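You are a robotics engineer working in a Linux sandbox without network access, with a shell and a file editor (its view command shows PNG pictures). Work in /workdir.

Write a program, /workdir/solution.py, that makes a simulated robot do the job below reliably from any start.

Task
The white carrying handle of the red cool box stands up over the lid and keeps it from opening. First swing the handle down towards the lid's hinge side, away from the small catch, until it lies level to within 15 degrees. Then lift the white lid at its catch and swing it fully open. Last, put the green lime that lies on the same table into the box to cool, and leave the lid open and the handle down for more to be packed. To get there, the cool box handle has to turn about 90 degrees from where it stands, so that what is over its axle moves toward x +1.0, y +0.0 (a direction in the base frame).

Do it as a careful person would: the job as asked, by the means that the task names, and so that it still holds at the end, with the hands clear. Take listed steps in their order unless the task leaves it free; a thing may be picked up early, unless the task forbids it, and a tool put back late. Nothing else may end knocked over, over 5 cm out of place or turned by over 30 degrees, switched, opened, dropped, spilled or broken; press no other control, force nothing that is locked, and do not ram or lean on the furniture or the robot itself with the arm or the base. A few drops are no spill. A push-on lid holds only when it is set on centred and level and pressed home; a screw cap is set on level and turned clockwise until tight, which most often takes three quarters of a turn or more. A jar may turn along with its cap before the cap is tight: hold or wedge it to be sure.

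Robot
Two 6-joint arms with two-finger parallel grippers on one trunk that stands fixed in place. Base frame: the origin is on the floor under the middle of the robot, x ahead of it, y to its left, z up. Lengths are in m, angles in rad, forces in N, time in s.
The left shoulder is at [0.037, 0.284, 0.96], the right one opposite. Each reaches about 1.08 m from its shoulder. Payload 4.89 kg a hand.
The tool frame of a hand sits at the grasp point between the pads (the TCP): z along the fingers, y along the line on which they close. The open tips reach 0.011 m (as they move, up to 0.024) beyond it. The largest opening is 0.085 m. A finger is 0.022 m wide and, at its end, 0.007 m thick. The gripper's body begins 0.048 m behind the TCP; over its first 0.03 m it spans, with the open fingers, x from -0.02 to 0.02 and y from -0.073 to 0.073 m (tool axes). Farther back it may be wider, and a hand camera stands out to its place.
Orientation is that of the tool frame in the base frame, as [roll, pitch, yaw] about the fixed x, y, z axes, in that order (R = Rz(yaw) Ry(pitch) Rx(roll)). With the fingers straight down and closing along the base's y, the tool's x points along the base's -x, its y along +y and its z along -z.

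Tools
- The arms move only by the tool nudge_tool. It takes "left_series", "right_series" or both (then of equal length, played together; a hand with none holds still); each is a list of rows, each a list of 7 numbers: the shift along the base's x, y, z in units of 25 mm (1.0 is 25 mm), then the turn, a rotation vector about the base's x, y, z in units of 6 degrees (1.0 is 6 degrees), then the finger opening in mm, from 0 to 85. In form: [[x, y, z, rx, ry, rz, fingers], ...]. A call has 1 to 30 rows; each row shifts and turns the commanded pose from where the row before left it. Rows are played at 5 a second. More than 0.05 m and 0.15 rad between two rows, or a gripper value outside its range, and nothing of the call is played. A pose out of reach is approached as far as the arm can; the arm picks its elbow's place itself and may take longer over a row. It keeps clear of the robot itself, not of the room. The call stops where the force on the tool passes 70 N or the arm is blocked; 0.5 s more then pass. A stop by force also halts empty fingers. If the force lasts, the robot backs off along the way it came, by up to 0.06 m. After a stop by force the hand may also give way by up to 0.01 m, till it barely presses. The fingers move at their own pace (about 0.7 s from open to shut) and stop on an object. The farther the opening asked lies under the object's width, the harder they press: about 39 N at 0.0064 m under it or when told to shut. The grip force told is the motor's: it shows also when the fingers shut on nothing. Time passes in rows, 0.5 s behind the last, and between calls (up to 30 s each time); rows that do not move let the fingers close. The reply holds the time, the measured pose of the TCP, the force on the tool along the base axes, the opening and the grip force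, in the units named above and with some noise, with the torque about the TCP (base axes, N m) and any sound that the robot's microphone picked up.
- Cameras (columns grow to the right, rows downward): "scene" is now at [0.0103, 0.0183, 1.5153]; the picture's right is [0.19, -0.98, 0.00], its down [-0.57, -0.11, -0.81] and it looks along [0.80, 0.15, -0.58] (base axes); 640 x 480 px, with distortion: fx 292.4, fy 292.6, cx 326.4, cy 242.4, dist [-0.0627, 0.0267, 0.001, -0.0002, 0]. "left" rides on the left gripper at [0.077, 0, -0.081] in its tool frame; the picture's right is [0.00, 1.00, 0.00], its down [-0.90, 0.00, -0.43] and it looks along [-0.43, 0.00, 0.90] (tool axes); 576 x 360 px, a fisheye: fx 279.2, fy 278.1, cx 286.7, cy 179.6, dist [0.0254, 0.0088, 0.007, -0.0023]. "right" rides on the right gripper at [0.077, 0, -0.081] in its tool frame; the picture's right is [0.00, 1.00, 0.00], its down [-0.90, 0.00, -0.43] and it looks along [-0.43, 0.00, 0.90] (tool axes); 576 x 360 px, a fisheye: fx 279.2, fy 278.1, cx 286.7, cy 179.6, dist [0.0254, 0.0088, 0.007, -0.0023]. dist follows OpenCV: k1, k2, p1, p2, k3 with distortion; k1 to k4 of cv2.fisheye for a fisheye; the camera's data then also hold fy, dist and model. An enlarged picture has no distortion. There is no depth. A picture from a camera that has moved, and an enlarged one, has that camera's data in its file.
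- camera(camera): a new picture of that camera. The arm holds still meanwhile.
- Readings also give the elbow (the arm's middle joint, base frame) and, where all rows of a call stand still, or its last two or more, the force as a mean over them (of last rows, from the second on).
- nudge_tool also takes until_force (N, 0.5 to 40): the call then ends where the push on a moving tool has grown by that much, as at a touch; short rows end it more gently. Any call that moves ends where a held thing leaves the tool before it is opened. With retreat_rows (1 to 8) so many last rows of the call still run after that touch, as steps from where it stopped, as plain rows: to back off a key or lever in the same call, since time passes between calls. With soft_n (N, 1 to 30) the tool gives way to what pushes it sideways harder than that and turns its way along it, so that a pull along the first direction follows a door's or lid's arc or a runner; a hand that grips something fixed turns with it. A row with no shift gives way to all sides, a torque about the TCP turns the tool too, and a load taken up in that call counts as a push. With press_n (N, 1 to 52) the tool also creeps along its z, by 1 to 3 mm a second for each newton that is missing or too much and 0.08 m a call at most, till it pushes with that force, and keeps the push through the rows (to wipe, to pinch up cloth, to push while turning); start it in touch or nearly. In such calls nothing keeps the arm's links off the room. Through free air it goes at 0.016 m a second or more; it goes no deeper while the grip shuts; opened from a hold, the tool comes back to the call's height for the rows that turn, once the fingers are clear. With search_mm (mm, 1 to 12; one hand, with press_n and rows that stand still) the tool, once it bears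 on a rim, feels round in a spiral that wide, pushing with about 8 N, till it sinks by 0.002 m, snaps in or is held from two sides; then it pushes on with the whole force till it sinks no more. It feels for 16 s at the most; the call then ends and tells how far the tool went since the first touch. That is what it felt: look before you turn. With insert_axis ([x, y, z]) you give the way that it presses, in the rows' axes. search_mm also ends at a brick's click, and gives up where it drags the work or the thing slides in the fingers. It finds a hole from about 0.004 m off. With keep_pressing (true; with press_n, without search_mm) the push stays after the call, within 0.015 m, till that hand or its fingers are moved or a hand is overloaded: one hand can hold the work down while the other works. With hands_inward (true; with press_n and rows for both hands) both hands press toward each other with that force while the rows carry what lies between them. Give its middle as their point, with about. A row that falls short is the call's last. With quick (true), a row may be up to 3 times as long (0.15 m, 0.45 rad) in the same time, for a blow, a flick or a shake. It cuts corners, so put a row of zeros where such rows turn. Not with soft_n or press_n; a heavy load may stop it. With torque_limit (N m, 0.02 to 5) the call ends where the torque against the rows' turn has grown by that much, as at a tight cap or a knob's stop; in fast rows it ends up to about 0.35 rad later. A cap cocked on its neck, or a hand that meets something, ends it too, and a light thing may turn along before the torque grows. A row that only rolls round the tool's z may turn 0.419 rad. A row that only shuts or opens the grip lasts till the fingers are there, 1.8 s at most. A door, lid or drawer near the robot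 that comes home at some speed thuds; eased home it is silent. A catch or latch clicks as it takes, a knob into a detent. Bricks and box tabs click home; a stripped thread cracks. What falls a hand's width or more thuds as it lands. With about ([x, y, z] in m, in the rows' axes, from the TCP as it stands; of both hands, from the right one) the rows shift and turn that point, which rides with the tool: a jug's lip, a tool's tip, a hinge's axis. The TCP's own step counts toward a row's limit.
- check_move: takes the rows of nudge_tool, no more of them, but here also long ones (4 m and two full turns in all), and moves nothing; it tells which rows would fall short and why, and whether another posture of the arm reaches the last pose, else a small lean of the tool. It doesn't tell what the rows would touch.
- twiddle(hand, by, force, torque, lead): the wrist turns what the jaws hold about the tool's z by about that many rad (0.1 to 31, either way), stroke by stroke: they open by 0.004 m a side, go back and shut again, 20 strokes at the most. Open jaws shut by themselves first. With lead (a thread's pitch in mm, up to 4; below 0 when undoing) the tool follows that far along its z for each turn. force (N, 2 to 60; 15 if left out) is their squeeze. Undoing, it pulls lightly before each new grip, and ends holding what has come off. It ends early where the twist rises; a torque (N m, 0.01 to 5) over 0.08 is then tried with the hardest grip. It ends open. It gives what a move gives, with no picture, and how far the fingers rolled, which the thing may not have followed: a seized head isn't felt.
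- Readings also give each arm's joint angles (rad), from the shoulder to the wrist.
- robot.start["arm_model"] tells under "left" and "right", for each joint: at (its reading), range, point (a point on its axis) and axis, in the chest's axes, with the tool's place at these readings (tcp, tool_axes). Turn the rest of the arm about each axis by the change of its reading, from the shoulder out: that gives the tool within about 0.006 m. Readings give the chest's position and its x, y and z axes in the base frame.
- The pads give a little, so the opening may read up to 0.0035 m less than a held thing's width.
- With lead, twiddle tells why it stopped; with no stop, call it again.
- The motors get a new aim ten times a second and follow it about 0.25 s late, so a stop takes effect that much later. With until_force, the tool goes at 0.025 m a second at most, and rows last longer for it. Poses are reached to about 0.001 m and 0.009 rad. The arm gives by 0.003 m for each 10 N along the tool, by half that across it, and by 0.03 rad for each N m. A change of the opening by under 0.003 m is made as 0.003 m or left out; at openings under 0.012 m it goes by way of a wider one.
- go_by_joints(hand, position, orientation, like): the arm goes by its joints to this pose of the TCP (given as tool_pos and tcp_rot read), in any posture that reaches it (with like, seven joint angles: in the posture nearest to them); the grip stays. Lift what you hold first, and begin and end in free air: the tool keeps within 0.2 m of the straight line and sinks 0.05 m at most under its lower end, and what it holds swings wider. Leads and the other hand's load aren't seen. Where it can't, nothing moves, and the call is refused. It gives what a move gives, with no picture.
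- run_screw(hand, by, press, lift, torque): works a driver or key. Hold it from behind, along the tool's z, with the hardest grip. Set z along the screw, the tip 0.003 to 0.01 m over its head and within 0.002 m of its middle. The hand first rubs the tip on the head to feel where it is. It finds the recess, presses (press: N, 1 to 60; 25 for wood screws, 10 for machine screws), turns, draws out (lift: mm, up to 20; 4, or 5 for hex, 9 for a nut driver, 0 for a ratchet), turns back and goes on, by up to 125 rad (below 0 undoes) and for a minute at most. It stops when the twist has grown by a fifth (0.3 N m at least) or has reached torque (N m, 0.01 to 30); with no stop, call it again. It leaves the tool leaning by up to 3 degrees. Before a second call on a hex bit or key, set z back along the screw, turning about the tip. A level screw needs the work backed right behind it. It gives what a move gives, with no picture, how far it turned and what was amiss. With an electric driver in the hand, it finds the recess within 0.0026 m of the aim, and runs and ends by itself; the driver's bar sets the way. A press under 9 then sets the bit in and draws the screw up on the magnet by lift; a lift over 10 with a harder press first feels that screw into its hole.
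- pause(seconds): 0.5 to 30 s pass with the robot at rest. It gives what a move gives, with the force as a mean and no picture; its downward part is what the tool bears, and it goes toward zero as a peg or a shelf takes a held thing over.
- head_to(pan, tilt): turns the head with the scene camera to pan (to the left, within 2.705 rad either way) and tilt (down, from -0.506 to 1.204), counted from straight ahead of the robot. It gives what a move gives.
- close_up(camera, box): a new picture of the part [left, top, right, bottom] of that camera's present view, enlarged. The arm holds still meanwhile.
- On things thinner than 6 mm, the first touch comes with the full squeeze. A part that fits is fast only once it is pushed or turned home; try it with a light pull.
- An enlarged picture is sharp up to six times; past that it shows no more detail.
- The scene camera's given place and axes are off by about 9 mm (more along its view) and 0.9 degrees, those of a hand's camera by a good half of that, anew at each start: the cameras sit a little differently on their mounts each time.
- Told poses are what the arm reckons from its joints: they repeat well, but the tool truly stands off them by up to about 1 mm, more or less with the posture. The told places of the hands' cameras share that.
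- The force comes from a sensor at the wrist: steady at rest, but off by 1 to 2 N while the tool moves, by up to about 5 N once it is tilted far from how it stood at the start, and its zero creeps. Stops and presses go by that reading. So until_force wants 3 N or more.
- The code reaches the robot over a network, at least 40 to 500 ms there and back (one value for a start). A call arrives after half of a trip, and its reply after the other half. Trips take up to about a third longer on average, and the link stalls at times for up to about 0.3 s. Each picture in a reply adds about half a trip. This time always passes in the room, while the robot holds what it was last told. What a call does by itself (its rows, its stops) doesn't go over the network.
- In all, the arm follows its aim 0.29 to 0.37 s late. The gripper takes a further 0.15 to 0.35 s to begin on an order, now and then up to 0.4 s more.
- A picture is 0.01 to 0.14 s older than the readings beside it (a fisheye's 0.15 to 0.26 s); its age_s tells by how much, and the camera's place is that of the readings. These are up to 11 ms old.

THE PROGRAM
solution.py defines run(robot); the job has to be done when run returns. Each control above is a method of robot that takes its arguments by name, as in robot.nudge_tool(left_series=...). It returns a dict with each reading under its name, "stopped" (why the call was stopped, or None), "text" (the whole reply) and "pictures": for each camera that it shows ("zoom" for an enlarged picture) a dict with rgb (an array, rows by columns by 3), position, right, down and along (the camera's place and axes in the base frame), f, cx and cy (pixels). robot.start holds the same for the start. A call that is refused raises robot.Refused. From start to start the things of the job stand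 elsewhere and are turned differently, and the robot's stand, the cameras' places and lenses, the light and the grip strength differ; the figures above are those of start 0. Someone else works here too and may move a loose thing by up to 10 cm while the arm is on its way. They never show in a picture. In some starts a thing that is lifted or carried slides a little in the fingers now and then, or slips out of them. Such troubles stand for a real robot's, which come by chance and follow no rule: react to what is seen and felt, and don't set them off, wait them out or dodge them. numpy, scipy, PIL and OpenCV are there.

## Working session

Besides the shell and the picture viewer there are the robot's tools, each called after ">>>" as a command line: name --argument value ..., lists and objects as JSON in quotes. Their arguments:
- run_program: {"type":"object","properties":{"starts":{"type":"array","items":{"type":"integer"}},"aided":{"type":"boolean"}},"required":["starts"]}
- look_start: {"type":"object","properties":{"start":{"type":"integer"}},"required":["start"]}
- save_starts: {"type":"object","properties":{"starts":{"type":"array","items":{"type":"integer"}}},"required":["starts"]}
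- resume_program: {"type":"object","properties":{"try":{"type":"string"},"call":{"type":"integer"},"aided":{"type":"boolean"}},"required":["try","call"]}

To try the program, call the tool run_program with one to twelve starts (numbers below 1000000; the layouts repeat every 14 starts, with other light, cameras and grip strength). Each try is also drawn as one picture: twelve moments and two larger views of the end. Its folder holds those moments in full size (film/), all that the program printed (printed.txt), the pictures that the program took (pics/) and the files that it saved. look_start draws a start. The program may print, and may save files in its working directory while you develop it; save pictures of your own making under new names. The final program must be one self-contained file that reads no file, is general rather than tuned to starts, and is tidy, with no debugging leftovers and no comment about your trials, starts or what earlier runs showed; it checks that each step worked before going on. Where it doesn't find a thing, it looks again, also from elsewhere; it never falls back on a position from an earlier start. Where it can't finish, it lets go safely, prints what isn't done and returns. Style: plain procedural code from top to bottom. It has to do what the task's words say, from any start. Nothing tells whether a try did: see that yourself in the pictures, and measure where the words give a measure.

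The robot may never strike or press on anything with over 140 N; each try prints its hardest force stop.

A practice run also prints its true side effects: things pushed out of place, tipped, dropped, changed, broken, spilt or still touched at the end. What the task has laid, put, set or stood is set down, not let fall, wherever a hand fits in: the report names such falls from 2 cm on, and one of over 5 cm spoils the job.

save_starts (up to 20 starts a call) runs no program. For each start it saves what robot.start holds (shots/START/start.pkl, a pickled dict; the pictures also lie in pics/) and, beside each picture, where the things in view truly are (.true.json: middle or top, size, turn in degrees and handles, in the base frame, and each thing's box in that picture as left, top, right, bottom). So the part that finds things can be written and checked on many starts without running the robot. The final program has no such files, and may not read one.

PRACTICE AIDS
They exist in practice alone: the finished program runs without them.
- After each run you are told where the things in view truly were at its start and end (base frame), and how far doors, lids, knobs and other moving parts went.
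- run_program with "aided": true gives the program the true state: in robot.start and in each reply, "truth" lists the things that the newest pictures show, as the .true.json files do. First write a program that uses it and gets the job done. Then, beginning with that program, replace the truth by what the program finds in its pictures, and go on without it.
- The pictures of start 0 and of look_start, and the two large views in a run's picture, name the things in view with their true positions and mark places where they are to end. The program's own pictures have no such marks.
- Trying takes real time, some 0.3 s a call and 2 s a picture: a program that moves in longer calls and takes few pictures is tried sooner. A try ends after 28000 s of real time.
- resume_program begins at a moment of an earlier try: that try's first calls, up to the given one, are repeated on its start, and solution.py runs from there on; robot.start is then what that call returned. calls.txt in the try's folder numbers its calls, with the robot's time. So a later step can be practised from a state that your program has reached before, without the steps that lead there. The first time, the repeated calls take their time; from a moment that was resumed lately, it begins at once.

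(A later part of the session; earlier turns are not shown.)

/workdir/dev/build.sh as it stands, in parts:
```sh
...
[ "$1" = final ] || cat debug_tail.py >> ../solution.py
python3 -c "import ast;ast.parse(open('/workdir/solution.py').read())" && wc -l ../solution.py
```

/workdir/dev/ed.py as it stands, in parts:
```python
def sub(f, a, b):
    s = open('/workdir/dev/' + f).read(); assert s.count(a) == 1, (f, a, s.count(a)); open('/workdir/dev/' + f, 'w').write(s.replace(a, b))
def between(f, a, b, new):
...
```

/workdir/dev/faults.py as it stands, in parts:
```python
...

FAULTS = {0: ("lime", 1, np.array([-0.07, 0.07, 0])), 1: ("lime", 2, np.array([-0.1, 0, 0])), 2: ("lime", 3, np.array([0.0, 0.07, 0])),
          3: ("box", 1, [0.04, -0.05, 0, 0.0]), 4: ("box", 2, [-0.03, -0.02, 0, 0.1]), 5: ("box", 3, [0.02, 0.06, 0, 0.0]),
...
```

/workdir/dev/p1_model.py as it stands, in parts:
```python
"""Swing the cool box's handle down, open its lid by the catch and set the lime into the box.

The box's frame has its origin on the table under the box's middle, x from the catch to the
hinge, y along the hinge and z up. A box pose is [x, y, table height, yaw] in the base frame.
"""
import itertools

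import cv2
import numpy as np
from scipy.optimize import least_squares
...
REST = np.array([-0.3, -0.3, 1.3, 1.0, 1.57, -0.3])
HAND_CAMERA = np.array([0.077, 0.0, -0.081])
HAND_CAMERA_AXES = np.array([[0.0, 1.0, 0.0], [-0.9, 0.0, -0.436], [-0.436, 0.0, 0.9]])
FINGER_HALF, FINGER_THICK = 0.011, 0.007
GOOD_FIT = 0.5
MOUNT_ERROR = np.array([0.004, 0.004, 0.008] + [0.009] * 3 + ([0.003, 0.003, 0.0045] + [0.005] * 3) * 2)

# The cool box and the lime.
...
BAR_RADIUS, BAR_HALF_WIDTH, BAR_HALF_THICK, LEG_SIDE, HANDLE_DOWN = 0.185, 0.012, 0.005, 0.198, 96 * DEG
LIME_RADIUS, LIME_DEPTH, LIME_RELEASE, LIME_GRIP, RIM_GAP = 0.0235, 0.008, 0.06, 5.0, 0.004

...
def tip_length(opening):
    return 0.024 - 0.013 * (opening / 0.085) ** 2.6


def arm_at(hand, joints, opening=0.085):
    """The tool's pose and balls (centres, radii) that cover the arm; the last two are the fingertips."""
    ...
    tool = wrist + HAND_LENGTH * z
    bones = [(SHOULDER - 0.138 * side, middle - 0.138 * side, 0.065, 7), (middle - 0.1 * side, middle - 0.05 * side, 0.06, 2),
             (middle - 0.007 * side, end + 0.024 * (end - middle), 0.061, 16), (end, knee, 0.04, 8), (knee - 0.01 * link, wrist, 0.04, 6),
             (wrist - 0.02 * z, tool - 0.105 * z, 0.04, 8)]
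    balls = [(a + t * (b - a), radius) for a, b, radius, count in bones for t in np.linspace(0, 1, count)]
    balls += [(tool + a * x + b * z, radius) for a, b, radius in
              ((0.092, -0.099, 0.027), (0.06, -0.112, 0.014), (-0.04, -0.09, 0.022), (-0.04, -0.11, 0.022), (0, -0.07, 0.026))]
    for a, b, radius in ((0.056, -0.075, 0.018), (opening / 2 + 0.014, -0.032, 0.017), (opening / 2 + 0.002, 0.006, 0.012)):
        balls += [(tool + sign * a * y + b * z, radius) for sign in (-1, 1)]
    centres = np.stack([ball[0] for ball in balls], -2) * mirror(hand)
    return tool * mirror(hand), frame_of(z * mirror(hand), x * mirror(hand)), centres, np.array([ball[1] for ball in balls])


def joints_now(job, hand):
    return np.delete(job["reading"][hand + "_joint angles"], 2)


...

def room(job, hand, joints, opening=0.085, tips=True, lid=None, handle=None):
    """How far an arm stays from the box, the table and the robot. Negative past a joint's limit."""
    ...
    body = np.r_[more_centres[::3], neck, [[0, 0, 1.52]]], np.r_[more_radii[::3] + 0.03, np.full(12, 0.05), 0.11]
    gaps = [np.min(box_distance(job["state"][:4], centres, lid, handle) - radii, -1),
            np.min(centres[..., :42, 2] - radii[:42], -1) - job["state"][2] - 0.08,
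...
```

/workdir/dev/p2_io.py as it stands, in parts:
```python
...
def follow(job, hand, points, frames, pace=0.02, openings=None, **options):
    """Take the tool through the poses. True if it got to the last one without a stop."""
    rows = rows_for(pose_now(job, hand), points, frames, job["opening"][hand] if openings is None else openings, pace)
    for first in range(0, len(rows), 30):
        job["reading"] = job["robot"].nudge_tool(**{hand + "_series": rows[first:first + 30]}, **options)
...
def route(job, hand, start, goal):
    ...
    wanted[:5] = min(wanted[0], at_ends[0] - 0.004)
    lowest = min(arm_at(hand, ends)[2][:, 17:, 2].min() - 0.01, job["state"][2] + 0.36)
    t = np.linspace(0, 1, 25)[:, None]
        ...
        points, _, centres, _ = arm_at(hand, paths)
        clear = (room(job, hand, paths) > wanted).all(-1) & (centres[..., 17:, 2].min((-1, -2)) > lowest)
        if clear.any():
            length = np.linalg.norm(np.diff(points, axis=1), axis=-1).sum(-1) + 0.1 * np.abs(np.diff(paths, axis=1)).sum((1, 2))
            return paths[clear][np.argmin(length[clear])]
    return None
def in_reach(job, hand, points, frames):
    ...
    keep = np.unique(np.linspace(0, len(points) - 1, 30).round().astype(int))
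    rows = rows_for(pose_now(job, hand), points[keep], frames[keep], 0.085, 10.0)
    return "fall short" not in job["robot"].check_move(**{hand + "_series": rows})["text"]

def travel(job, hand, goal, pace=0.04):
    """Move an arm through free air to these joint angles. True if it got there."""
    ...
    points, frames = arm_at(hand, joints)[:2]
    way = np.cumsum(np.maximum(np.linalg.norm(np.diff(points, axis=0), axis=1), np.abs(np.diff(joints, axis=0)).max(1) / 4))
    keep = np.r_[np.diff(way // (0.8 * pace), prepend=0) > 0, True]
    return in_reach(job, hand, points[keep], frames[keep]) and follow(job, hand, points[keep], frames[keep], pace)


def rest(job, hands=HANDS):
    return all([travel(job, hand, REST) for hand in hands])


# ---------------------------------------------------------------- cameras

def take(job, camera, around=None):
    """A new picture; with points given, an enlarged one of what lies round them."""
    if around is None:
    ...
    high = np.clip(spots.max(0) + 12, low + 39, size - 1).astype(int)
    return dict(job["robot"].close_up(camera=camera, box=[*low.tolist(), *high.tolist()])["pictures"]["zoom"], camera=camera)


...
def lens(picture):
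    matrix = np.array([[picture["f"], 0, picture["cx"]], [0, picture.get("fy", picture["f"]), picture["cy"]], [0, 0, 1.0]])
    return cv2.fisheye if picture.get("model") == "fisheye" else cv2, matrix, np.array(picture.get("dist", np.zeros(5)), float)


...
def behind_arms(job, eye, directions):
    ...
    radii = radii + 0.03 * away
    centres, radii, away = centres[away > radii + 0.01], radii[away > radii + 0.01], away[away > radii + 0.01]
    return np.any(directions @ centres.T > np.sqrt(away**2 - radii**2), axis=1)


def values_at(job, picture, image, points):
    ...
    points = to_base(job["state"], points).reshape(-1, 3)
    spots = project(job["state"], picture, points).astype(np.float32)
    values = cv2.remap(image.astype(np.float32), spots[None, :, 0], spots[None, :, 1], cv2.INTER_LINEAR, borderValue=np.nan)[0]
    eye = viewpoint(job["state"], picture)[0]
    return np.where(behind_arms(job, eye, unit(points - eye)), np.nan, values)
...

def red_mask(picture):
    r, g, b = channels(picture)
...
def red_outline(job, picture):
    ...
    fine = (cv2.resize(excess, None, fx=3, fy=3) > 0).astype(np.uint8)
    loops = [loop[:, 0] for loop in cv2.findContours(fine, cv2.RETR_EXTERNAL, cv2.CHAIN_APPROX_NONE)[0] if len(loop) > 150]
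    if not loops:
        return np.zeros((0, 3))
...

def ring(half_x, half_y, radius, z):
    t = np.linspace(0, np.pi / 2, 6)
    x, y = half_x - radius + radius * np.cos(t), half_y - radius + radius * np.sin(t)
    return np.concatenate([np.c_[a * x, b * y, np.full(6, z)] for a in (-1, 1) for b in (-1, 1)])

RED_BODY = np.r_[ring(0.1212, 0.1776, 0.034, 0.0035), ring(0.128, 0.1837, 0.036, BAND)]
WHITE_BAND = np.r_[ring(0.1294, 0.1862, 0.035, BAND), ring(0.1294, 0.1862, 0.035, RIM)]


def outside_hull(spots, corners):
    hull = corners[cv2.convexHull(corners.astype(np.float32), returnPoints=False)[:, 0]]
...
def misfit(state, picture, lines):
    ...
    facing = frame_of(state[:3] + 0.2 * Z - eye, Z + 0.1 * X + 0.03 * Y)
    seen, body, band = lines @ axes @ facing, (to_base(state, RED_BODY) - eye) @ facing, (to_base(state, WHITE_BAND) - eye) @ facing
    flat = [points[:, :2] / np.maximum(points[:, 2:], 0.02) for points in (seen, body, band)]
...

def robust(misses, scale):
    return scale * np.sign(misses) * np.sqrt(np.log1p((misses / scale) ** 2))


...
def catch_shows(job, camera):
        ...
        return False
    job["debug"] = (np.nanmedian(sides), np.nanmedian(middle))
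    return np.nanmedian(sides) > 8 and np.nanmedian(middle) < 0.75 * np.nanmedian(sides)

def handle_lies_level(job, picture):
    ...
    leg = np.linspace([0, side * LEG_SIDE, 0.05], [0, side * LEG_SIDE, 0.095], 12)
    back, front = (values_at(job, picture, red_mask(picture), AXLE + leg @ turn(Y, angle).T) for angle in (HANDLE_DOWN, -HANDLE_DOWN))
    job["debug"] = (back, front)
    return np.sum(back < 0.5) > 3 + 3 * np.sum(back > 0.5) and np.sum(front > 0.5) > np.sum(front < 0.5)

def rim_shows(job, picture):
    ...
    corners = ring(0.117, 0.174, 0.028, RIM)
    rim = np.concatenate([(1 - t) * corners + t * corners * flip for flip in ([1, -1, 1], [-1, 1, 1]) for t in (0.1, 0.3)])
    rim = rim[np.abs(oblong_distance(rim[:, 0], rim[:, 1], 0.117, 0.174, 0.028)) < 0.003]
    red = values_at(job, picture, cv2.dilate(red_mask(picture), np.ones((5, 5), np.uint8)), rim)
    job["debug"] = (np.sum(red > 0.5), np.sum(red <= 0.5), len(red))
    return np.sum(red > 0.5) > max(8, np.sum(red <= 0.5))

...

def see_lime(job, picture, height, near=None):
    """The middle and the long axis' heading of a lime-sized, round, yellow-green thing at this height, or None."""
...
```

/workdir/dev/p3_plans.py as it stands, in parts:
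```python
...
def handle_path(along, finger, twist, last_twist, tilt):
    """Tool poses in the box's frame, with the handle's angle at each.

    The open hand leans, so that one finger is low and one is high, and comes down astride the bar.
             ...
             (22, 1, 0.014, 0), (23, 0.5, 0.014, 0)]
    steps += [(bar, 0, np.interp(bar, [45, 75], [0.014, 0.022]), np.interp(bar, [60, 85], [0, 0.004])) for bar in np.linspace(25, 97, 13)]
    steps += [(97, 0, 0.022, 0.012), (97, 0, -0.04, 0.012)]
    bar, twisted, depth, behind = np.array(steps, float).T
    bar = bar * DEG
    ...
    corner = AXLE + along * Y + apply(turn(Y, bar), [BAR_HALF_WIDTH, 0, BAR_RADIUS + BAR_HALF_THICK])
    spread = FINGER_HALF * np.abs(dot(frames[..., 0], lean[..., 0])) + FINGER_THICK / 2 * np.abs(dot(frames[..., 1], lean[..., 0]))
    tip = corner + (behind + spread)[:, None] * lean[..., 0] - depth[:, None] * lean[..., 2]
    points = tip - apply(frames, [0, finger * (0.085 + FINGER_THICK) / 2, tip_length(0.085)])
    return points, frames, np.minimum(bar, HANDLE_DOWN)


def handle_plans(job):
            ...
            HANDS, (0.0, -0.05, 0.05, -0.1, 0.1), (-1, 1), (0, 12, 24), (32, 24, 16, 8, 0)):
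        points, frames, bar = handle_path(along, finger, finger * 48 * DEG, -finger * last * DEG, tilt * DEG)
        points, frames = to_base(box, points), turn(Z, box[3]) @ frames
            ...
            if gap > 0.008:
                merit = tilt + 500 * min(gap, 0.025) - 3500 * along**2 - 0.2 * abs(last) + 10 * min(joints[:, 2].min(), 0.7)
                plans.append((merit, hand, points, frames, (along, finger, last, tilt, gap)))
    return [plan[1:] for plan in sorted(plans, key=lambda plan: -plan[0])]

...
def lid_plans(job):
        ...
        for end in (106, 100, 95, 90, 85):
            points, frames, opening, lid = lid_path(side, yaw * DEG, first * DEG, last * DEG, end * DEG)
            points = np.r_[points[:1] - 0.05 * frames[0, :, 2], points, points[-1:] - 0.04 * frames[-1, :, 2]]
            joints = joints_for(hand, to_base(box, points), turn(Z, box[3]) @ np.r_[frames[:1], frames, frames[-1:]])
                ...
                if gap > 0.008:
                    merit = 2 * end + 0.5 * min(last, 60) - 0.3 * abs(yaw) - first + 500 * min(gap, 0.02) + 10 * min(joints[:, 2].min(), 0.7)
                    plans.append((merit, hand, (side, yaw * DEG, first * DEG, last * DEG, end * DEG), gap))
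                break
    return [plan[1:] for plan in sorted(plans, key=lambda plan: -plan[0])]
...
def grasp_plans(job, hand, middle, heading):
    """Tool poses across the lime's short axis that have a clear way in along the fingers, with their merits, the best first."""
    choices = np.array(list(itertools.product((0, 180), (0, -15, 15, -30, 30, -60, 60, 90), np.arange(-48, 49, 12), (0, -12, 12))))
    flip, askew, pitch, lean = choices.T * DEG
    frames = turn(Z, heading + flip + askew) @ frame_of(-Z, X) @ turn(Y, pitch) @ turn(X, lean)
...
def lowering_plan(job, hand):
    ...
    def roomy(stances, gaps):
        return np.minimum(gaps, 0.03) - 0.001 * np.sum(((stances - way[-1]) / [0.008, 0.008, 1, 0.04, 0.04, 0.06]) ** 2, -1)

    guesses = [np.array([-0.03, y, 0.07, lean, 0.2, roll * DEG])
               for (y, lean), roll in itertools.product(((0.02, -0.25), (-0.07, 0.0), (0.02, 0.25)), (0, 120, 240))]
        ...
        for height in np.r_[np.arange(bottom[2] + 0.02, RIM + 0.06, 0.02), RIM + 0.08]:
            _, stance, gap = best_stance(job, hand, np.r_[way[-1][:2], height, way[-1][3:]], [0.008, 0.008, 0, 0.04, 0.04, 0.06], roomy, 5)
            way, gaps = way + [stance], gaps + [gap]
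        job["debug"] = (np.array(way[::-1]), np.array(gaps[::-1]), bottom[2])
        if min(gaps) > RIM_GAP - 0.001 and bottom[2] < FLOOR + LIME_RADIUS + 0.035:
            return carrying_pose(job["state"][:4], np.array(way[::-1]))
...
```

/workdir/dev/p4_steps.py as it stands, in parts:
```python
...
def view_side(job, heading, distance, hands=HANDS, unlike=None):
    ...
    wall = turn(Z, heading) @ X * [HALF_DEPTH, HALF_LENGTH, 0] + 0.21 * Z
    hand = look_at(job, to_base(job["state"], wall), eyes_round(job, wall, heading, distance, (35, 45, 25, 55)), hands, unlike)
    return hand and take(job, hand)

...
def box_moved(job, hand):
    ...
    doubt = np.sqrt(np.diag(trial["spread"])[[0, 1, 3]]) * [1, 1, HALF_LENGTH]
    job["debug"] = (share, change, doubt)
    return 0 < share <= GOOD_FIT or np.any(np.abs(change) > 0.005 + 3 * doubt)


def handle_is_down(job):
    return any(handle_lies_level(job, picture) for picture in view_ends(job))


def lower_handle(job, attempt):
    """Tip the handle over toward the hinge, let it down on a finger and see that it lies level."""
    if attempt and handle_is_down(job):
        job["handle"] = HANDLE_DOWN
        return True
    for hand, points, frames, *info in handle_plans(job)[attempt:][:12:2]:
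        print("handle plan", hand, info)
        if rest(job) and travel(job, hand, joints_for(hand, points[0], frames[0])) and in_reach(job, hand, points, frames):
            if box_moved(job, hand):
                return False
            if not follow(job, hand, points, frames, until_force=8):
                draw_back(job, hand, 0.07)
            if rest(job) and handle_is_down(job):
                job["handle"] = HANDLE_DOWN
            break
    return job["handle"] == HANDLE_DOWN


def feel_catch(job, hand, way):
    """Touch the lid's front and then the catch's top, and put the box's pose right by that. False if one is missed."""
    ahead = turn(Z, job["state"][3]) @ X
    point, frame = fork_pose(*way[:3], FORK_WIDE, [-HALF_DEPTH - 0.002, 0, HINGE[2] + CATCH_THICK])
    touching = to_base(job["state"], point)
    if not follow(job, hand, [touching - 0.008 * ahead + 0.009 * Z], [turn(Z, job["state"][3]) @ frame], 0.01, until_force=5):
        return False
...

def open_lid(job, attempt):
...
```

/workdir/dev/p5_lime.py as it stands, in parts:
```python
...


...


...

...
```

```bash
cd /workdir/dev; mkdir -p ../backup && cp p*.py ../backup/ && cat > /tmp/edit.py <<'EOF'
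import sys; sys.path.insert(0, '/workdir/dev')
from ed import sub, between

# ---- p1
between('p1_model.py', '"""Swing the cool', 'import itertools', '''"""Swing the cool box's handle down, open its lid by the catch and set the lime into the box.

The box's frame has its origin on the table under the box's middle, x from the catch to the
hinge, y along the hinge and z up. A box pose is [x, y, table height, yaw] in the base frame.

All that is known of the scene is kept in the dict `job`. Its "state" is the box's pose followed
by the errors of the three cameras' mounts, and its "spread" is the covariance of that.
"""
''')
sub('p1_model.py', '''HAND_CAMERA = np.array''', '''
# The hand, and where the parts of an arm begin among the balls that cover it.
HAND_CAMERA = np.array''')
sub('p1_model.py', '''FINGER_HALF, FINGER_THICK = 0.011, 0.007
GOOD_FIT = 0.5
MOUNT_ERROR = np.array([0.004, 0.004, 0.008] + [0.009] * 3 + ([0.003, 0.003, 0.0045] + [0.005] * 3) * 2)
''', '''FINGER_HALF, FINGER_THICK, WIDE_OPEN = 0.011, 0.007, 0.085
MID_FOREARM, WRIST, GRIPPER, FINGERS = 17, 25, 42, 54

# How far the cameras may sit off their told places and axes, and the least share of an outline that has to fit.
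MOUNT_ERROR = np.array([0.004, 0.004, 0.008] + [0.009] * 3 + ([0.003, 0.003, 0.0045] + [0.005] * 3) * 2)
GOOD_FIT = 0.5
''')
sub('p1_model.py', "(opening / 0.085) ** 2.6", "(opening / WIDE_OPEN) ** 2.6")
sub('p1_model.py', "def arm_at(hand, joints, opening=0.085):", "def arm_at(hand, joints, opening=WIDE_OPEN):")
between('p1_model.py', '    bones = [', '\n\ndef joints_now', '''    bones = [(SHOULDER - 0.138 * side, middle - 0.138 * side, 0.065, 7),
             (middle - 0.1 * side, middle - 0.05 * side, 0.06, 2),
             (middle - 0.007 * side, end + 0.024 * (end - middle), 0.061, 16),
             (end, knee, 0.04, 8),
             (knee - 0.01 * link, wrist, 0.04, 6),
             (wrist - 0.02 * z, tool - 0.105 * z, 0.04, 8)]
    lumps = [(0.092, -0.099, 0.027), (0.06, -0.112, 0.014), (-0.04, -0.09, 0.022), (-0.04, -0.11, 0.022), (0, -0.07, 0.026)]
    pairs = [(0.056, -0.075, 0.018), (opening / 2 + 0.014, -0.032, 0.017), (opening / 2 + 0.002, 0.006, 0.012)]
    balls = [(a + t * (b - a), radius) for a, b, radius, count in bones for t in np.linspace(0, 1, count)]
    balls += [(tool + a * x + b * z, radius) for a, b, radius in lumps]
    balls += [(tool + sign * a * y + b * z, radius) for a, b, radius in pairs for sign in (-1, 1)]
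    centres, radii = np.stack([ball[0] for ball in balls], -2), np.array([ball[1] for ball in balls])
    return tool * mirror(hand), frame_of(z * mirror(hand), x * mirror(hand)), centres * mirror(hand), radii
''')
sub('p1_model.py', "def room(job, hand, joints, opening=0.085,", "def room(job, hand, joints, opening=WIDE_OPEN,")
between('p1_model.py', '    gaps = [np.min(box_distance', '    limit = ', '''    over_table = centres[..., 2] - radii - job["state"][2]
    gaps = [np.min(box_distance(job["state"][:4], centres, lid, handle) - radii, -1),
            np.min(over_table[..., :GRIPPER], -1) - 0.08,
            np.min(over_table[..., GRIPPER:FINGERS], -1) - 0.01,
            gap_between(centres[..., 3::2, :], radii[3::2], *body),
            gap_between(centres[..., GRIPPER:, :], radii[GRIPPER:], centres[..., :WRIST:2, :], radii[:WRIST:2]),
            gap_between(centres[..., WRIST:GRIPPER:2, :], radii[WRIST:GRIPPER:2], centres[..., :4, :], radii[:4])]
''')

# ---- p2
sub('p2_io.py', '''    rows = rows_for(pose_now(job, hand), points, frames, job["opening"][hand] if openings is None else openings, pace)
''', '''    openings = job["opening"][hand] if openings is None else openings
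    rows = rows_for(pose_now(job, hand), points, frames, openings, pace)
''')
sub('p2_io.py', "[2][:, 17:, 2]", "[2][:, MID_FOREARM:, 2]")
sub('p2_io.py', '''(centres[..., 17:, 2].min((-1, -2)) > lowest)
        if clear.any():
            length = np.linalg.norm(np.diff(points, axis=1), axis=-1).sum(-1) + 0.1 * np.abs(np.diff(paths, axis=1)).sum((1, 2))
''', '''(centres[..., MID_FOREARM:, 2].min((-1, -2)) > lowest)
        if clear.any():
            length = np.linalg.norm(np.diff(points, axis=1), axis=-1).sum(-1)
            length += 0.1 * np.abs(np.diff(paths, axis=1)).sum((1, 2))
''')
sub('p2_io.py', "frames[keep], 0.085, 10.0)", "frames[keep], WIDE_OPEN, 10.0)")
sub('p2_io.py', '''    way = np.cumsum(np.maximum(np.linalg.norm(np.diff(points, axis=0), axis=1), np.abs(np.diff(joints, axis=0)).max(1) / 4))
    keep = np.r_[np.diff(way // (0.8 * pace), prepend=0) > 0, True]
''', '''    steps = np.maximum(np.linalg.norm(np.diff(points, axis=0), axis=1), np.abs(np.diff(joints, axis=0)).max(1) / 4)
    keep = np.r_[np.diff(np.cumsum(steps) // (0.8 * pace), prepend=0) > 0, True]
''')
sub('p2_io.py', '''    return dict(job["robot"].close_up(camera=camera, box=[*low.tolist(), *high.tolist()])["pictures"]["zoom"], camera=camera)
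''', '''    reply = job["robot"].close_up(camera=camera, box=[*low.tolist(), *high.tolist()])
    return dict(reply["pictures"]["zoom"], camera=camera)
''')
sub('p2_io.py', '''    matrix = np.array([[picture["f"], 0, picture["cx"]], [0, picture.get("fy", picture["f"]), picture["cy"]], [0, 0, 1.0]])
    return cv2.fisheye if picture.get("model") == "fisheye" else cv2, matrix, np.array(picture.get("dist", np.zeros(5)), float)
''', '''    """OpenCV's camera model, matrix and distortion for a picture."""
    model = cv2.fisheye if picture.get("model") == "fisheye" else cv2
    matrix = np.array([[picture["f"], 0, picture["cx"]], [0, picture.get("fy", picture["f"]), picture["cy"]], [0, 0, 1.0]])
    return model, matrix, np.array(picture.get("dist", np.zeros(5)), float)
''')
sub('p2_io.py', '''    centres, radii, away = centres[away > radii + 0.01], radii[away > radii + 0.01], away[away > radii + 0.01]
    return np.any(directions @ centres.T > np.sqrt(away**2 - radii**2), axis=1)
''', '''    apart = away > radii + 0.01
    return np.any(directions @ centres[apart].T > np.sqrt(away[apart] ** 2 - radii[apart] ** 2), axis=1)
''')
sub('p2_io.py', '''    spots = project(job["state"], picture, points).astype(np.float32)
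    values = cv2.remap(image.astype(np.float32), spots[None, :, 0], spots[None, :, 1], cv2.INTER_LINEAR, borderValue=np.nan)[0]
''', '''    columns, rows = project(job["state"], picture, points).astype(np.float32).T
    values = cv2.remap(image.astype(np.float32), columns[None], rows[None], cv2.INTER_LINEAR, borderValue=np.nan)[0]
''')
sub('p2_io.py', '''    loops = [loop[:, 0] for loop in cv2.findContours(fine, cv2.RETR_EXTERNAL, cv2.CHAIN_APPROX_NONE)[0] if len(loop) > 150]
''', '''    loops = [loop[:, 0] for loop in outlines(fine) if len(loop) > 150]
''')
sub('p2_io.py', '''def red_mask(picture):''', '''def outlines(mask):
    return cv2.findContours(mask, cv2.RETR_EXTERNAL, cv2.CHAIN_APPROX_NONE)[0]


def red_mask(picture):''')
sub('p2_io.py', '''def ring(half_x, half_y, radius, z):
''', '''def ring(half_x, half_y, radius, z):
    """Points on the corners of a level oblong with rounded corners."""
''')
sub('p2_io.py', '''

RED_BODY = np.r_[ring(0.1212, 0.1776, 0.034, 0.0035), ring(0.128, 0.1837, 0.036, BAND)]
WHITE_BAND = np.r_[ring(0.1294, 0.1862, 0.035, BAND), ring(0.1294, 0.1862, 0.035, RIM)]
''', '''

RED_BODY = np.r_[ring(0.1212, 0.1776, 0.034, 0.0035), ring(0.128, 0.1837, 0.036, BAND)]
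WHITE_BAND = np.r_[ring(0.1294, 0.1862, 0.035, BAND), ring(0.1294, 0.1862, 0.035, RIM)]
''')
between('p2_io.py', '    seen, body, band = ', '\n\ndef robust', '''    rays = lines @ axes @ facing, (to_base(state, RED_BODY) - eye) @ facing, (to_base(state, WHITE_BAND) - eye) @ facing
    seen, body, band = (ray[:, :2] / np.maximum(ray[:, 2:], 0.02) for ray in rays)
    return 290 * np.maximum(rays[0][:, 2], 0.3) * np.maximum(outside_hull(seen, body), -outside_hull(seen, band))
''')
sub('p2_io.py', '''    job["debug"] = (np.nanmedian(sides), np.nanmedian(middle))
''', '')
sub('p2_io.py', '''    back, front = (values_at(job, picture, red_mask(picture), AXLE + leg @ turn(Y, angle).T) for angle in (HANDLE_DOWN, -HANDLE_DOWN))
    job["debug"] = (back, front)
''', '''    red = red_mask(picture)
    back, front = (values_at(job, picture, red, AXLE + leg @ turn(Y, angle).T) for angle in (HANDLE_DOWN, -HANDLE_DOWN))
''')
sub('p2_io.py', '''    rim = np.concatenate([(1 - t) * corners + t * corners * flip for flip in ([1, -1, 1], [-1, 1, 1]) for t in (0.1, 0.3)])
''', '''    flips = [1, -1, 1], [-1, 1, 1]
    rim = np.concatenate([(1 - t) * corners + t * corners * flip for flip in flips for t in (0.1, 0.3)])
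''')
sub('p2_io.py', '''    job["debug"] = (np.sum(red > 0.5), np.sum(red <= 0.5), len(red))
''', '')
between('p2_io.py', 'def see_lime', None, '''def lime_like(job, picture, loop, height):
    """How unlike a lime an outline is for a thing at this height, with its middle and its long axis' heading."""
    eye, axes = viewpoint(job["state"], picture)
    lines = sight_lines(picture, loop) @ axes
    facing = frame_of(lines.mean(0), X + 0.1 * Y)
    local = lines @ facing
    flat = (local[:, :2] / local[:, 2:]).astype(np.float32)
    hull = cv2.convexHull(flat)
    if len(hull) < 5:
        return np.inf, None, None
    (x, y), widths, angle = cv2.fitEllipse(hull * 1000)
    line = unit(facing @ [x / 1000, y / 1000, 1])
    if line[2] > -0.2:
        return np.inf, None, None
    away = (height - eye[2]) / line[2]
    width, length = np.sort(widths) / 1000 * away
    filled = cv2.contourArea(flat) * away**2 / max(np.pi / 4 * width * length, 1e-9)
    odd = abs(width - 2 * LIME_RADIUS) / 0.012 + max(length - 0.06, 2 * LIME_RADIUS - length, 0) / 0.012 + abs(filled - 1) / 0.2
    axis = facing @ [-np.sin(angle * DEG), np.cos(angle * DEG), 0]
    axis = axis - line * axis[2] / line[2]
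    return odd, eye + away * line, np.arctan2(axis[1], axis[0])


def see_lime(job, picture, height, near=None):
    """The middle and the heading of a lime-sized, round, yellow-green thing at this height, or None."""
    smooth = cv2.GaussianBlur(picture["rgb"], (0, 0), 1.0)
    hue, saturation, value = np.moveaxis(cv2.cvtColor(smooth, cv2.COLOR_RGB2HSV), -1, 0)
    found = []
    for least in (90, 115, 140):
        mask = ((hue > 24) & (hue < 50) & (saturation > least) & (value > 45)).astype(np.uint8)
        mask = cv2.morphologyEx(mask, cv2.MORPH_OPEN, np.ones((5, 5), np.uint8))
        for loop in outlines(mask):
            if cv2.contourArea(loop) < 50:
                continue
            odd, middle, heading = lime_like(job, picture, loop, height)
            if odd < 1.3 and np.hypot(*middle[:2]) < 1.25 and (near is None or np.linalg.norm(middle - near) < 0.15):
                inner = cv2.drawContours(np.zeros_like(mask), [loop], -1, 1, -1) > 0
                found.append((odd - np.median(saturation[inner]) / 40 + least / 100, middle, heading))
    return min(found, key=lambda thing: thing[0])[1:] if found else None
''')

# ---- p3
sub('p3_plans.py', '''    steps += [(bar, 0, np.interp(bar, [45, 75], [0.014, 0.022]), np.interp(bar, [60, 85], [0, 0.004])) for bar in np.linspace(25, 97, 13)]
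''', '''    steps += [(bar, 0, np.interp(bar, [45, 75], [0.014, 0.022]), np.interp(bar, [60, 85], [0, 0.004]))
              for bar in np.linspace(25, 97, 13)]
''')
sub('p3_plans.py', '''    """Tool poses in the box's frame, with the handle's angle at each.
''', '''    """Tool poses in the box's frame that take the handle down.
''')
sub('p3_plans.py', '''    spread = FINGER_HALF * np.abs(dot(frames[..., 0], lean[..., 0])) + FINGER_THICK / 2 * np.abs(dot(frames[..., 1], lean[..., 0]))
''', '''    spread = np.abs(lean[:, None, :, 0] @ frames)[:, 0] @ [FINGER_HALF, FINGER_THICK / 2, 0]
''')
sub('p3_plans.py', '''    points = tip - apply(frames, [0, finger * (0.085 + FINGER_THICK) / 2, tip_length(0.085)])
    return points, frames, np.minimum(bar, HANDLE_DOWN)
''', '''    return tip - apply(frames, [0, finger * (WIDE_OPEN + FINGER_THICK) / 2, tip_length(WIDE_OPEN)]), frames
''')
sub('p3_plans.py', "points, frames, bar = handle_path(", "points, frames = handle_path(")
sub('p3_plans.py', '''                merit = tilt + 500 * min(gap, 0.025) - 3500 * along**2 - 0.2 * abs(last) + 10 * min(joints[:, 2].min(), 0.7)
                plans.append((merit, hand, points, frames, (along, finger, last, tilt, gap)))
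''', '''                merit = tilt - 3500 * along**2 - 0.2 * last + 500 * min(gap, 0.025) + 10 * min(joints[:, 2].min(), 0.7)
                plans.append((merit, hand, points, frames))
''')
sub('p3_plans.py', '''            points, frames, opening, lid = lid_path(side, yaw * DEG, first * DEG, last * DEG, end * DEG)
''', '''            way = side, yaw * DEG, first * DEG, last * DEG, end * DEG
            points, frames, _, lid = lid_path(*way)
''')
sub('p3_plans.py', '''                    merit = 2 * end + 0.5 * min(last, 60) - 0.3 * abs(yaw) - first + 500 * min(gap, 0.02) + 10 * min(joints[:, 2].min(), 0.7)
                    plans.append((merit, hand, (side, yaw * DEG, first * DEG, last * DEG, end * DEG), gap))
''', '''                    merit = 2 * end + 0.5 * min(last, 60) - 0.3 * abs(yaw) - first
                    plans.append((merit + 500 * min(gap, 0.02) + 10 * min(joints[:, 2].min(), 0.7), hand, way))
''')
sub('p3_plans.py', '''    """Tool poses across the lime's short axis that have a clear way in along the fingers, with their merits, the best first."""
    choices = np.array(list(itertools.product((0, 180), (0, -15, 15, -30, 30, -60, 60, 90), np.arange(-48, 49, 12), (0, -12, 12))))
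''', '''    """Merits and tool poses for grasps across the lime that have a clear way in along the fingers, the best first."""
    choices = np.array(list(itertools.product(
        (0, 180), (0, -15, 15, -30, 30, -60, 60, 90), np.arange(-48, 49, 12), (0, -12, 12))))
''')
sub('p3_plans.py', '''        return np.minimum(gaps, 0.03) - 0.001 * np.sum(((stances - way[-1]) / [0.008, 0.008, 1, 0.04, 0.04, 0.06]) ** 2, -1)

''', '''        return np.minimum(gaps, 0.03) - 0.001 * np.sum(((stances - way[-1]) / (step + [0, 0, 1, 0, 0, 0])) ** 2, -1)

    step = np.array([0.008, 0.008, 0, 0.04, 0.04, 0.06])
''')
sub('p3_plans.py', "way[-1][3:]], [0.008, 0.008, 0, 0.04, 0.04, 0.06], roomy, 5)", "way[-1][3:]], step, roomy, 5)")
sub('p3_plans.py', '''        job["debug"] = (np.array(way[::-1]), np.array(gaps[::-1]), bottom[2])
''', '')

# ---- p4
sub('p4_steps.py', '''    hand = look_at(job, to_base(job["state"], wall), eyes_round(job, wall, heading, distance, (35, 45, 25, 55)), hands, unlike)
''', '''    eyes = eyes_round(job, wall, heading, distance, (35, 45, 25, 55))
    hand = look_at(job, to_base(job["state"], wall), eyes, hands, unlike)
''')
sub('p4_steps.py', '''    job["debug"] = (share, change, doubt)
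''', '')
sub('p4_steps.py', '''    for hand, points, frames, *info in handle_plans(job)[attempt:][:12:2]:
        print("handle plan", hand, info)
''', '''    for hand, points, frames in handle_plans(job)[attempt:][:12:2]:
''')
sub('p4_steps.py', '''    point, frame = fork_pose(*way[:3], FORK_WIDE, [-HALF_DEPTH - 0.002, 0, HINGE[2] + CATCH_THICK])
    touching = to_base(job["state"], point)
    if not follow(job, hand, [touching - 0.008 * ahead + 0.009 * Z], [turn(Z, job["state"][3]) @ frame], 0.01, until_force=5):
''', '''    point, frame = fork_pose(*way[:3], FORK_WIDE, [-HALF_DEPTH - 0.002, 0, HINGE[2] + CATCH_THICK])
    touching, frame = to_base(job["state"], point), turn(Z, job["state"][3]) @ frame
    if not follow(job, hand, [touching - 0.008 * ahead + 0.009 * Z], [frame], 0.01, until_force=5):
''')
sub('p4_steps.py', '''    print("touch error", error @ ahead, error[2])
''', '')
between('p4_steps.py', 'def open_lid', '        points, frames = lid_path(*way)[:2]', '''def lid_is_open(job):
    job["lid"] = LID_OPEN if any(rim_shows(job, take(job, camera)) for camera in CAMERAS) else 0.0
    return job["lid"] == LID_OPEN


def open_lid(job, attempt):
    """Open the lid by its catch and see that it stays open."""
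    if attempt and lid_is_open(job):
        return True
    for hand, way in lid_plans(job)[attempt:][:24:4]:
''')
between('p4_steps.py', '            set_fingers(job, hand, 0.085)', None, '''            set_fingers(job, hand, WIDE_OPEN)
            return lid_is_open(job)
    return False
''')

# ---- p5
sub('p5_lime.py', '''    around = to_base(job["state"], [[0, -0.35, 0], [-0.25, 0, 0], [0, 0.35, 0], [0.25, -0.3, 0], [0.25, 0.3, 0], [0, -0.6, 0]])
    pictures = itertools.chain((take(job, camera) for camera in CAMERAS[::-1]), (look_down_at(job, spot, 0.45) for spot in around))
    for picture in pictures:
''', '''    around = [[0, -0.35, 0], [-0.25, 0, 0], [0, 0.35, 0], [0.25, -0.3, 0], [0.25, 0.3, 0], [0, -0.6, 0]]
    from_here = (take(job, camera) for camera in CAMERAS[::-1])
    from_elsewhere = (look_down_at(job, spot, 0.45) for spot in to_base(job["state"], around))
    for picture in itertools.chain(from_here, from_elsewhere):
''')
sub('p5_lime.py', '''    """Close by small steps until the fingers press lightly, as a full squeeze crushes a lime. False if they are empty."""
''', '''    """Close by small steps until the fingers press lightly, so as not to crush the lime. False if they are empty."""
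''')
between('p5_lime.py', 'def pick_lime', 'def set_lime_down', '''def pick_lime(job, ways):
    """Take the lime, looking again on the way in, since it may be moved. Returns the hand that holds it, or None."""
    lime = None
    for tries in range(8):
        lime = lime or (rest(job) and find_lime(job))
        hand = lime and hover_over(job, ways, lime)
        if not hand or box_moved(job, hand):
            return None
        frame = pose_now(job, hand)[1]
        for back in (0.06, 0.0, None):
            settle(job)
            expected, lime = lime, see_lime(job, take(job, hand), job["state"][2] + LIME_RADIUS, near=lime[0])
            if not lime or np.linalg.norm(lime[0] - expected[0]) > 0.012:
                break
            if back == 0.06 and abs(np.sin(lime[1] - expected[1])) > 0.25 + 0.15 * tries:
                break
            if back is None:
                if grip_lime(job, hand):
                    job["taken"] = (hand, *pose_now(job, hand))
                    return hand
                set_fingers(job, hand, WIDE_OPEN)
            elif not follow(job, hand, [lime[0] - (LIME_DEPTH + back) * frame[:, 2]], [frame], until_force=8):
                draw_back(job, hand, 0.08)
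                return None
        if back != 0.06:
            draw_back(job, hand, 0.08)
    return None


''')
sub('p5_lime.py', '''    print("release", point[2] - points[-1, 2], to_box(job["state"], point))
''', '')
between('p5_lime.py', '    if job["taken"] and grip_lime', 'def put_lime_in', '''    if job["taken"] and not grip_lime(job, job["taken"][0]):
        print("The lime slipped out of the fingers.")
    elif job["taken"]:
        hand, point, frame = job["taken"]
        if not travel(job, hand, joints_for(hand, point - 0.06 * frame[:, 2], frame), 0.025):
            return
        follow(job, hand, [point], [frame], 0.004, until_force=4)
        set_fingers(job, hand, WIDE_OPEN)
        draw_back(job, hand, 0.08)
    job["taken"] = None
    rest(job)
    for hand in HANDS:
        if job["opening"][hand] < WIDE_OPEN:
            set_fingers(job, hand, WIDE_OPEN)


''')
between('p5_lime.py', '    print("depths"', '    hand = pick_lime', '')

open('/workdir/dev/p9_run.py', 'w').write('''

# ---------------------------------------------------------------- the job

def carry_out(job, step):
    """Try a step a few times, measuring the box before each try and clearing the hands after it. True once it worked."""
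    for attempt in range(5):
        done = False
        try:
            done = survey(job) and rest(job) and step(job, attempt)
        except job["robot"].Refused as refusal:
            print("Refused:", refusal)
        try:
            let_go(job)
        except job["robot"].Refused as refusal:
            print("Refused:", refusal)
        if done:
            return True
    return False


def run(robot):
    job = {"robot": robot, "reading": robot.start, "state": np.zeros(22), "spread": np.eye(22), "catch known": False,
           "handle": 0.0, "lid": 0.0, "opening": dict.fromkeys(HANDS, WIDE_OPEN), "taken": None}
    if not carry_out(job, lower_handle):
        print("Not done: the handle is not down, the lid is not open and the lime is not in the box.")
    elif not carry_out(job, open_lid):
        print("Not done: the lid is not open and the lime is not in the box.")
    elif not carry_out(job, put_lime_in):
        print("Not done: the lime is not in the box.")
    elif not (lid_is_open(job) or carry_out(job, open_lid)):
        print("Not done: the lid did not stay open.")
    else:
        print("Done: the handle is down, the lid is open and the lime is in the box.")
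''')
EOF
python3 /tmp/edit.py && ./build.sh final && grep -n "debug\|0\.085\|print" ../solution.py; awk 'length>125{print FILENAME": "FNR": "length}' ../solution.py; python3 -m pyflakes ../solution.py 2>&1 | head
```

```text
1042 ../solution.py
31:FINGER_HALF, FINGER_THICK, WIDE_OPEN = 0.011, 0.007, 0.085
984:        print("The lime slipped out of the fingers.")
1020:            print("Refused:", refusal)
1024:            print("Refused:", refusal)
1034:        print("Not done: the handle is not down, the lid is not open and the lime is not in the box.")
1036:        print("Not done: the lid is not open and the lime is not in the box.")
1038:        print("Not done: the lime is not in the box.")
1040:        print("Not done: the lid did not stay open.")
1042:        print("Done: the handle is down, the lid is open and the lime is in the box.")
../solution.py: 571: 128
python3.13: No module named pyflakes
```

```bash
cd /workdir/dev; cat ../backup/p[0-9]_*.py > /tmp/old_sol.py; cat > /tmp/cmp.py <<'EOF'
import importlib.util, numpy as np, pickle, glob, json
def load(p, n):
    s = importlib.util.spec_from_file_location(n, p); m = importlib.util.module_from_spec(s); s.loader.exec_module(m); return m
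o, n = load('/tmp/old_sol.py', 'o'), load('/workdir/solution.py', 'n')
def job(m, box, reading):
    return {"robot": None, "reading": reading, "state": np.r_[box, np.zeros(18)], "spread": np.eye(22), "handle": 0.0, "lid": 0.0, "opening": dict.fromkeys(m.HANDS, 0.085)}
rd = {h + "_joint angles": np.insert(o.REST, 2, 0) for h in o.HANDS}
box = np.array([0.576, 0.192, 0.75, 0.2])
a, b = o.handle_plans(job(o, box, rd)), n.handle_plans(job(n, box, rd))
print('handle', len(a), len(b), max(np.abs(x[1] - y[1]).max() for x, y in zip(a, b)))
ja, jb = job(o, box, rd), job(n, box, rd)
ja["handle"] = jb["handle"] = o.HANDLE_DOWN
a, b = o.lid_plans(ja), n.lid_plans(jb)
print('lid', len(a), len(b), max(np.abs(np.subtract(x[1], y[1])).max() for x, y in zip(a, b)))
ja["lid"] = jb["lid"] = o.LID_OPEN
for h in o.HANDS:
    a, b = o.lowering_plan(ja, h), n.lowering_plan(jb, h)
    print('low', h, a and np.abs(a[0] - b[0]).max())
worst = 0; k = 0
for f in sorted(glob.glob('/workdir/shots/*/start.pkl'))[:14]:
    st = pickle.load(open(f, 'rb'))
    for cam in o.CAMERAS:
        p = dict(st["pictures"][cam], camera=cam)
        a, b = o.see_lime(job(o, box, st), p, 0.7735), n.see_lime(job(n, box, st), p, 0.7735)
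        assert (a is None) == (b is None)
        if a: worst = max(worst, np.abs(a[0] - b[0]).max(), abs(a[1] - b[1])); k += 1
    p = dict(st["pictures"]["scene"], camera="scene")
    ja, jb = job(o, np.zeros(4), st), job(n, np.zeros(4), st)
    print(o.guess_box(ja, p), n.guess_box(jb, p), np.abs(ja["state"] - jb["state"]).max(), o.rim_shows(ja, p), n.rim_shows(jb, p), end='; ')
print('\nlime', k, worst)
EOF
python3 /tmp/cmp.py
```

```text
handle 18 18 1.1102230246251565e-16
lid 86 86 0.0
low left 0.0
low right 0.0
True True 0.0 False False; True True 0.0 False False; True True 0.0 False False; True True 0.0 False False; True True 0.0 False False; True True 0.0 False False; True True 0.0 False False; True True 0.0 False False; True True 0.0 False False; True True 0.0 False False; True True 0.0 False False; True True 0.0 False False; True True 0.0 False False; True True 0.0 False False; 
lime 40 0
```

```bash
cd /workdir; cat > /tmp/lm.py <<'EOF'
import glob, json, re, numpy as np
true = {}
for f in glob.glob('/workdir/shots/*/pics/*.true.json'):
    k = int(f.split('/')[3]) % 14
    t = json.load(open(f)); t = t["things"] if isinstance(t, dict) else t
    for th in t:
        if th["name"] == "lime": true[k] = np.array(th["centre"])
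for f in sorted(glob.glob('/workdir/runs/*/log.txt')):
    s = int(re.search(r'start(\d+)', f).group(1))
    m = re.findall(r'see_lime -> \(array\(\[([^\]]*)\]', open(f).read())
    if m and s % 14 in true:
        p = np.array([[float(x) for x in q.split(',')] for q in m])
        p = p[p[:, 2] < 0.785]
        if len(p): print(f.split('/')[3], np.linalg.norm((p - true[s % 14])[:, :2], axis=1).max().round(3), end=' | ')
EOF
python3 /tmp/lm.py; ls runs/019_start100; cat runs/019_start100/calls.txt | wc -l
```

```text
017_start1 0.004 | 017_start10 0.005 | 017_start12 0.002 | 017_start13 0.01 | 017_start18 0.006 | 017_start2 0.006 | 017_start3 0.005 | 017_start5 0.001 | 017_start6 0.004 | 017_start7 0.007 | 017_start8 0.005 | 017_start9 0.003 | 018_start14 0.007 | 018_start15 0.008 | 018_start16 0.004 | 018_start17 0.003 | 018_start19 0.002 | 018_start20 0.005 | 018_start21 0.004 | 018_start22 0.004 | 018_start23 0.004 | 018_start25 0.005 | 018_start26 0.007 | 019_start100 0.005 | 019_start101 0.007 | 019_start102 0.007 | 019_start103 0.003 | 019_start104 0.004 | 019_start105 0.006 | 019_start106 0.004 | 019_start107 0.003 | 019_start108 0.004 | 019_start109 0.006 | 019_start110 0.003 | 019_start32 0.006 | 021_start28 0.006 | 021_start29 0.008 | 021_start30 0.005 | 021_start31 0.009 | 021_start33 0.005 | 021_start34 0.016 | 021_start35 0.103 | 021_start36 0.005 | 021_start37 0.007 | 021_start38 0.004 | 021_start40 0.085 | 021_start46 0.007 | calls.txt
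film
film.png
log.txt
pics
printed.txt
solution.py
141
```

```bash
cd /workdir/dev; cat > /tmp/edit2.py <<'EOF'
import sys; sys.path.insert(0, '/workdir/dev')
from ed import sub, between
sub('p2_io.py', "def travel(job, hand, goal, pace=0.04):", "def travel(job, hand, goal, pace=0.04, **options):")
sub('p2_io.py', "follow(job, hand, points[keep], frames[keep], pace)\n", "follow(job, hand, points[keep], frames[keep], pace, **options)\n")
sub('p2_io.py', '''    return all([travel(job, hand, REST) for hand in hands])
''', '''    return all([travel(job, hand, REST) for hand in hands])


def approach(job, hand, point, frame):
    """Bring a hand up to a pose near the box, slowly enough to stop at a touch. True if it got there."""
    return rest(job, [other(hand)]) and travel(job, hand, joints_for(hand, point, frame), until_force=12)
''')
sub('p2_io.py', '''    odd = abs(width - 2 * LIME_RADIUS) / 0.012 + max(length - 0.06, 2 * LIME_RADIUS - length, 0) / 0.012 + abs(filled - 1) / 0.2
''', '''    off_size = abs(width - 2 * LIME_RADIUS) + max(length - LIME_LENGTH, 2 * LIME_RADIUS - length, 0)
''')
sub('p2_io.py', "    return odd, eye + away * line,", "    return off_size / 0.012 + abs(filled - 1) / 0.2, eye + away * line,")
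sub('p1_model.py', "LIME_RADIUS, LIME_DEPTH, LIME_RELEASE, LIME_GRIP, RIM_GAP = 0.0235, 0.008, 0.06, 5.0, 0.004", "LIME_RADIUS, LIME_LENGTH, LIME_DEPTH, LIME_RELEASE, LIME_GRIP, RIM_GAP = 0.0235, 0.06, 0.008, 0.06, 5.0, 0.004")
between('p4_steps.py', 'def handle_is_down', 'def feel_catch', '''def handle_is_down(job):
    job["handle"] = HANDLE_DOWN if any(handle_lies_level(job, picture) for picture in view_ends(job)) else 0.0
    return job["handle"] == HANDLE_DOWN


def lower_handle(job, attempt):
    """Tip the handle over toward the hinge, let it down on a finger and see that it lies level."""
    if attempt and handle_is_down(job):
        return True
    for hand, points, frames in handle_plans(job)[attempt:][:12:2]:
        if rest(job) and approach(job, hand, points[0], frames[0]) and in_reach(job, hand, points, frames):
            if box_moved(job, hand):
                return False
            if not follow(job, hand, points, frames, until_force=8):
                draw_back(job, hand, 0.07)
            return rest(job) and handle_is_down(job)
        if job["reading"]["stopped"]:
            break
    return False


''')
between('p4_steps.py', '        before = joints_for', None, '''        before = points[0] - 0.05 * frames[0, :, 2]
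        if rest(job) and approach(job, hand, before, frames[0]) and in_reach(job, hand, points, frames):
            if box_moved(job, hand):
                return False
            set_fingers(job, hand, FORK_WIDE)
            if feel_catch(job, hand, way):
                swing_lid(job, hand, way)
            draw_back(job, hand, 0.045)
            rest(job)
            set_fingers(job, hand, WIDE_OPEN)
            return lid_is_open(job)
        if job["reading"]["stopped"]:
            break
    return False
''')
sub('p5_lime.py', '''        if rest(job, [other(hand)]) and travel(job, hand, joints_for(hand, point - 0.14 * frame[:, 2], frame)):
            return hand
''', '''        if approach(job, hand, point - 0.14 * frame[:, 2], frame):
            return hand
        if job["reading"]["stopped"]:
            break
''')
s = open('faults.py').read()
s = s[:s.index('FAULTS = ')] + '''FAULTS = {0: ("box", 3, [0.0, 0.08, 0, 0.0]), 1: ("slip", 1, 0.6), 2: ("box", 3, [0.07, 0.04, 0, 0.0]), 3: ("lime", 3, np.array([0.02, 0.0, 0])),
          4: ("lime", 2, np.array([-0.07, -0.06, 0])), 5: ("box", 3, [0.02, 0.06, 0, 0.0]), 6: ("slip", 2, 0.5), 7: ("box", 1, [0.07, 0.05, 0, 0.2]),
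          8: ("box", 2, [0.08, 0.0, 0, 0.0]), 9: ("box", 2, [0.0, 0.09, 0, 0.0]), 10: ("slip", 3, 0.15), 11: ("none",), 12: ("none",), 13: ("none",)}
'''
open('faults.py', 'w').write(s)
EOF
python3 /tmp/edit2.py && ./build.sh && cat faults.py >> ../solution.py && python3 -c "import ast;ast.parse(open('/workdir/solution.py').read())"; awk 'length>125{print FILENAME": "FNR": "length}' p*.py
```

```text
1134 ../solution.py
```

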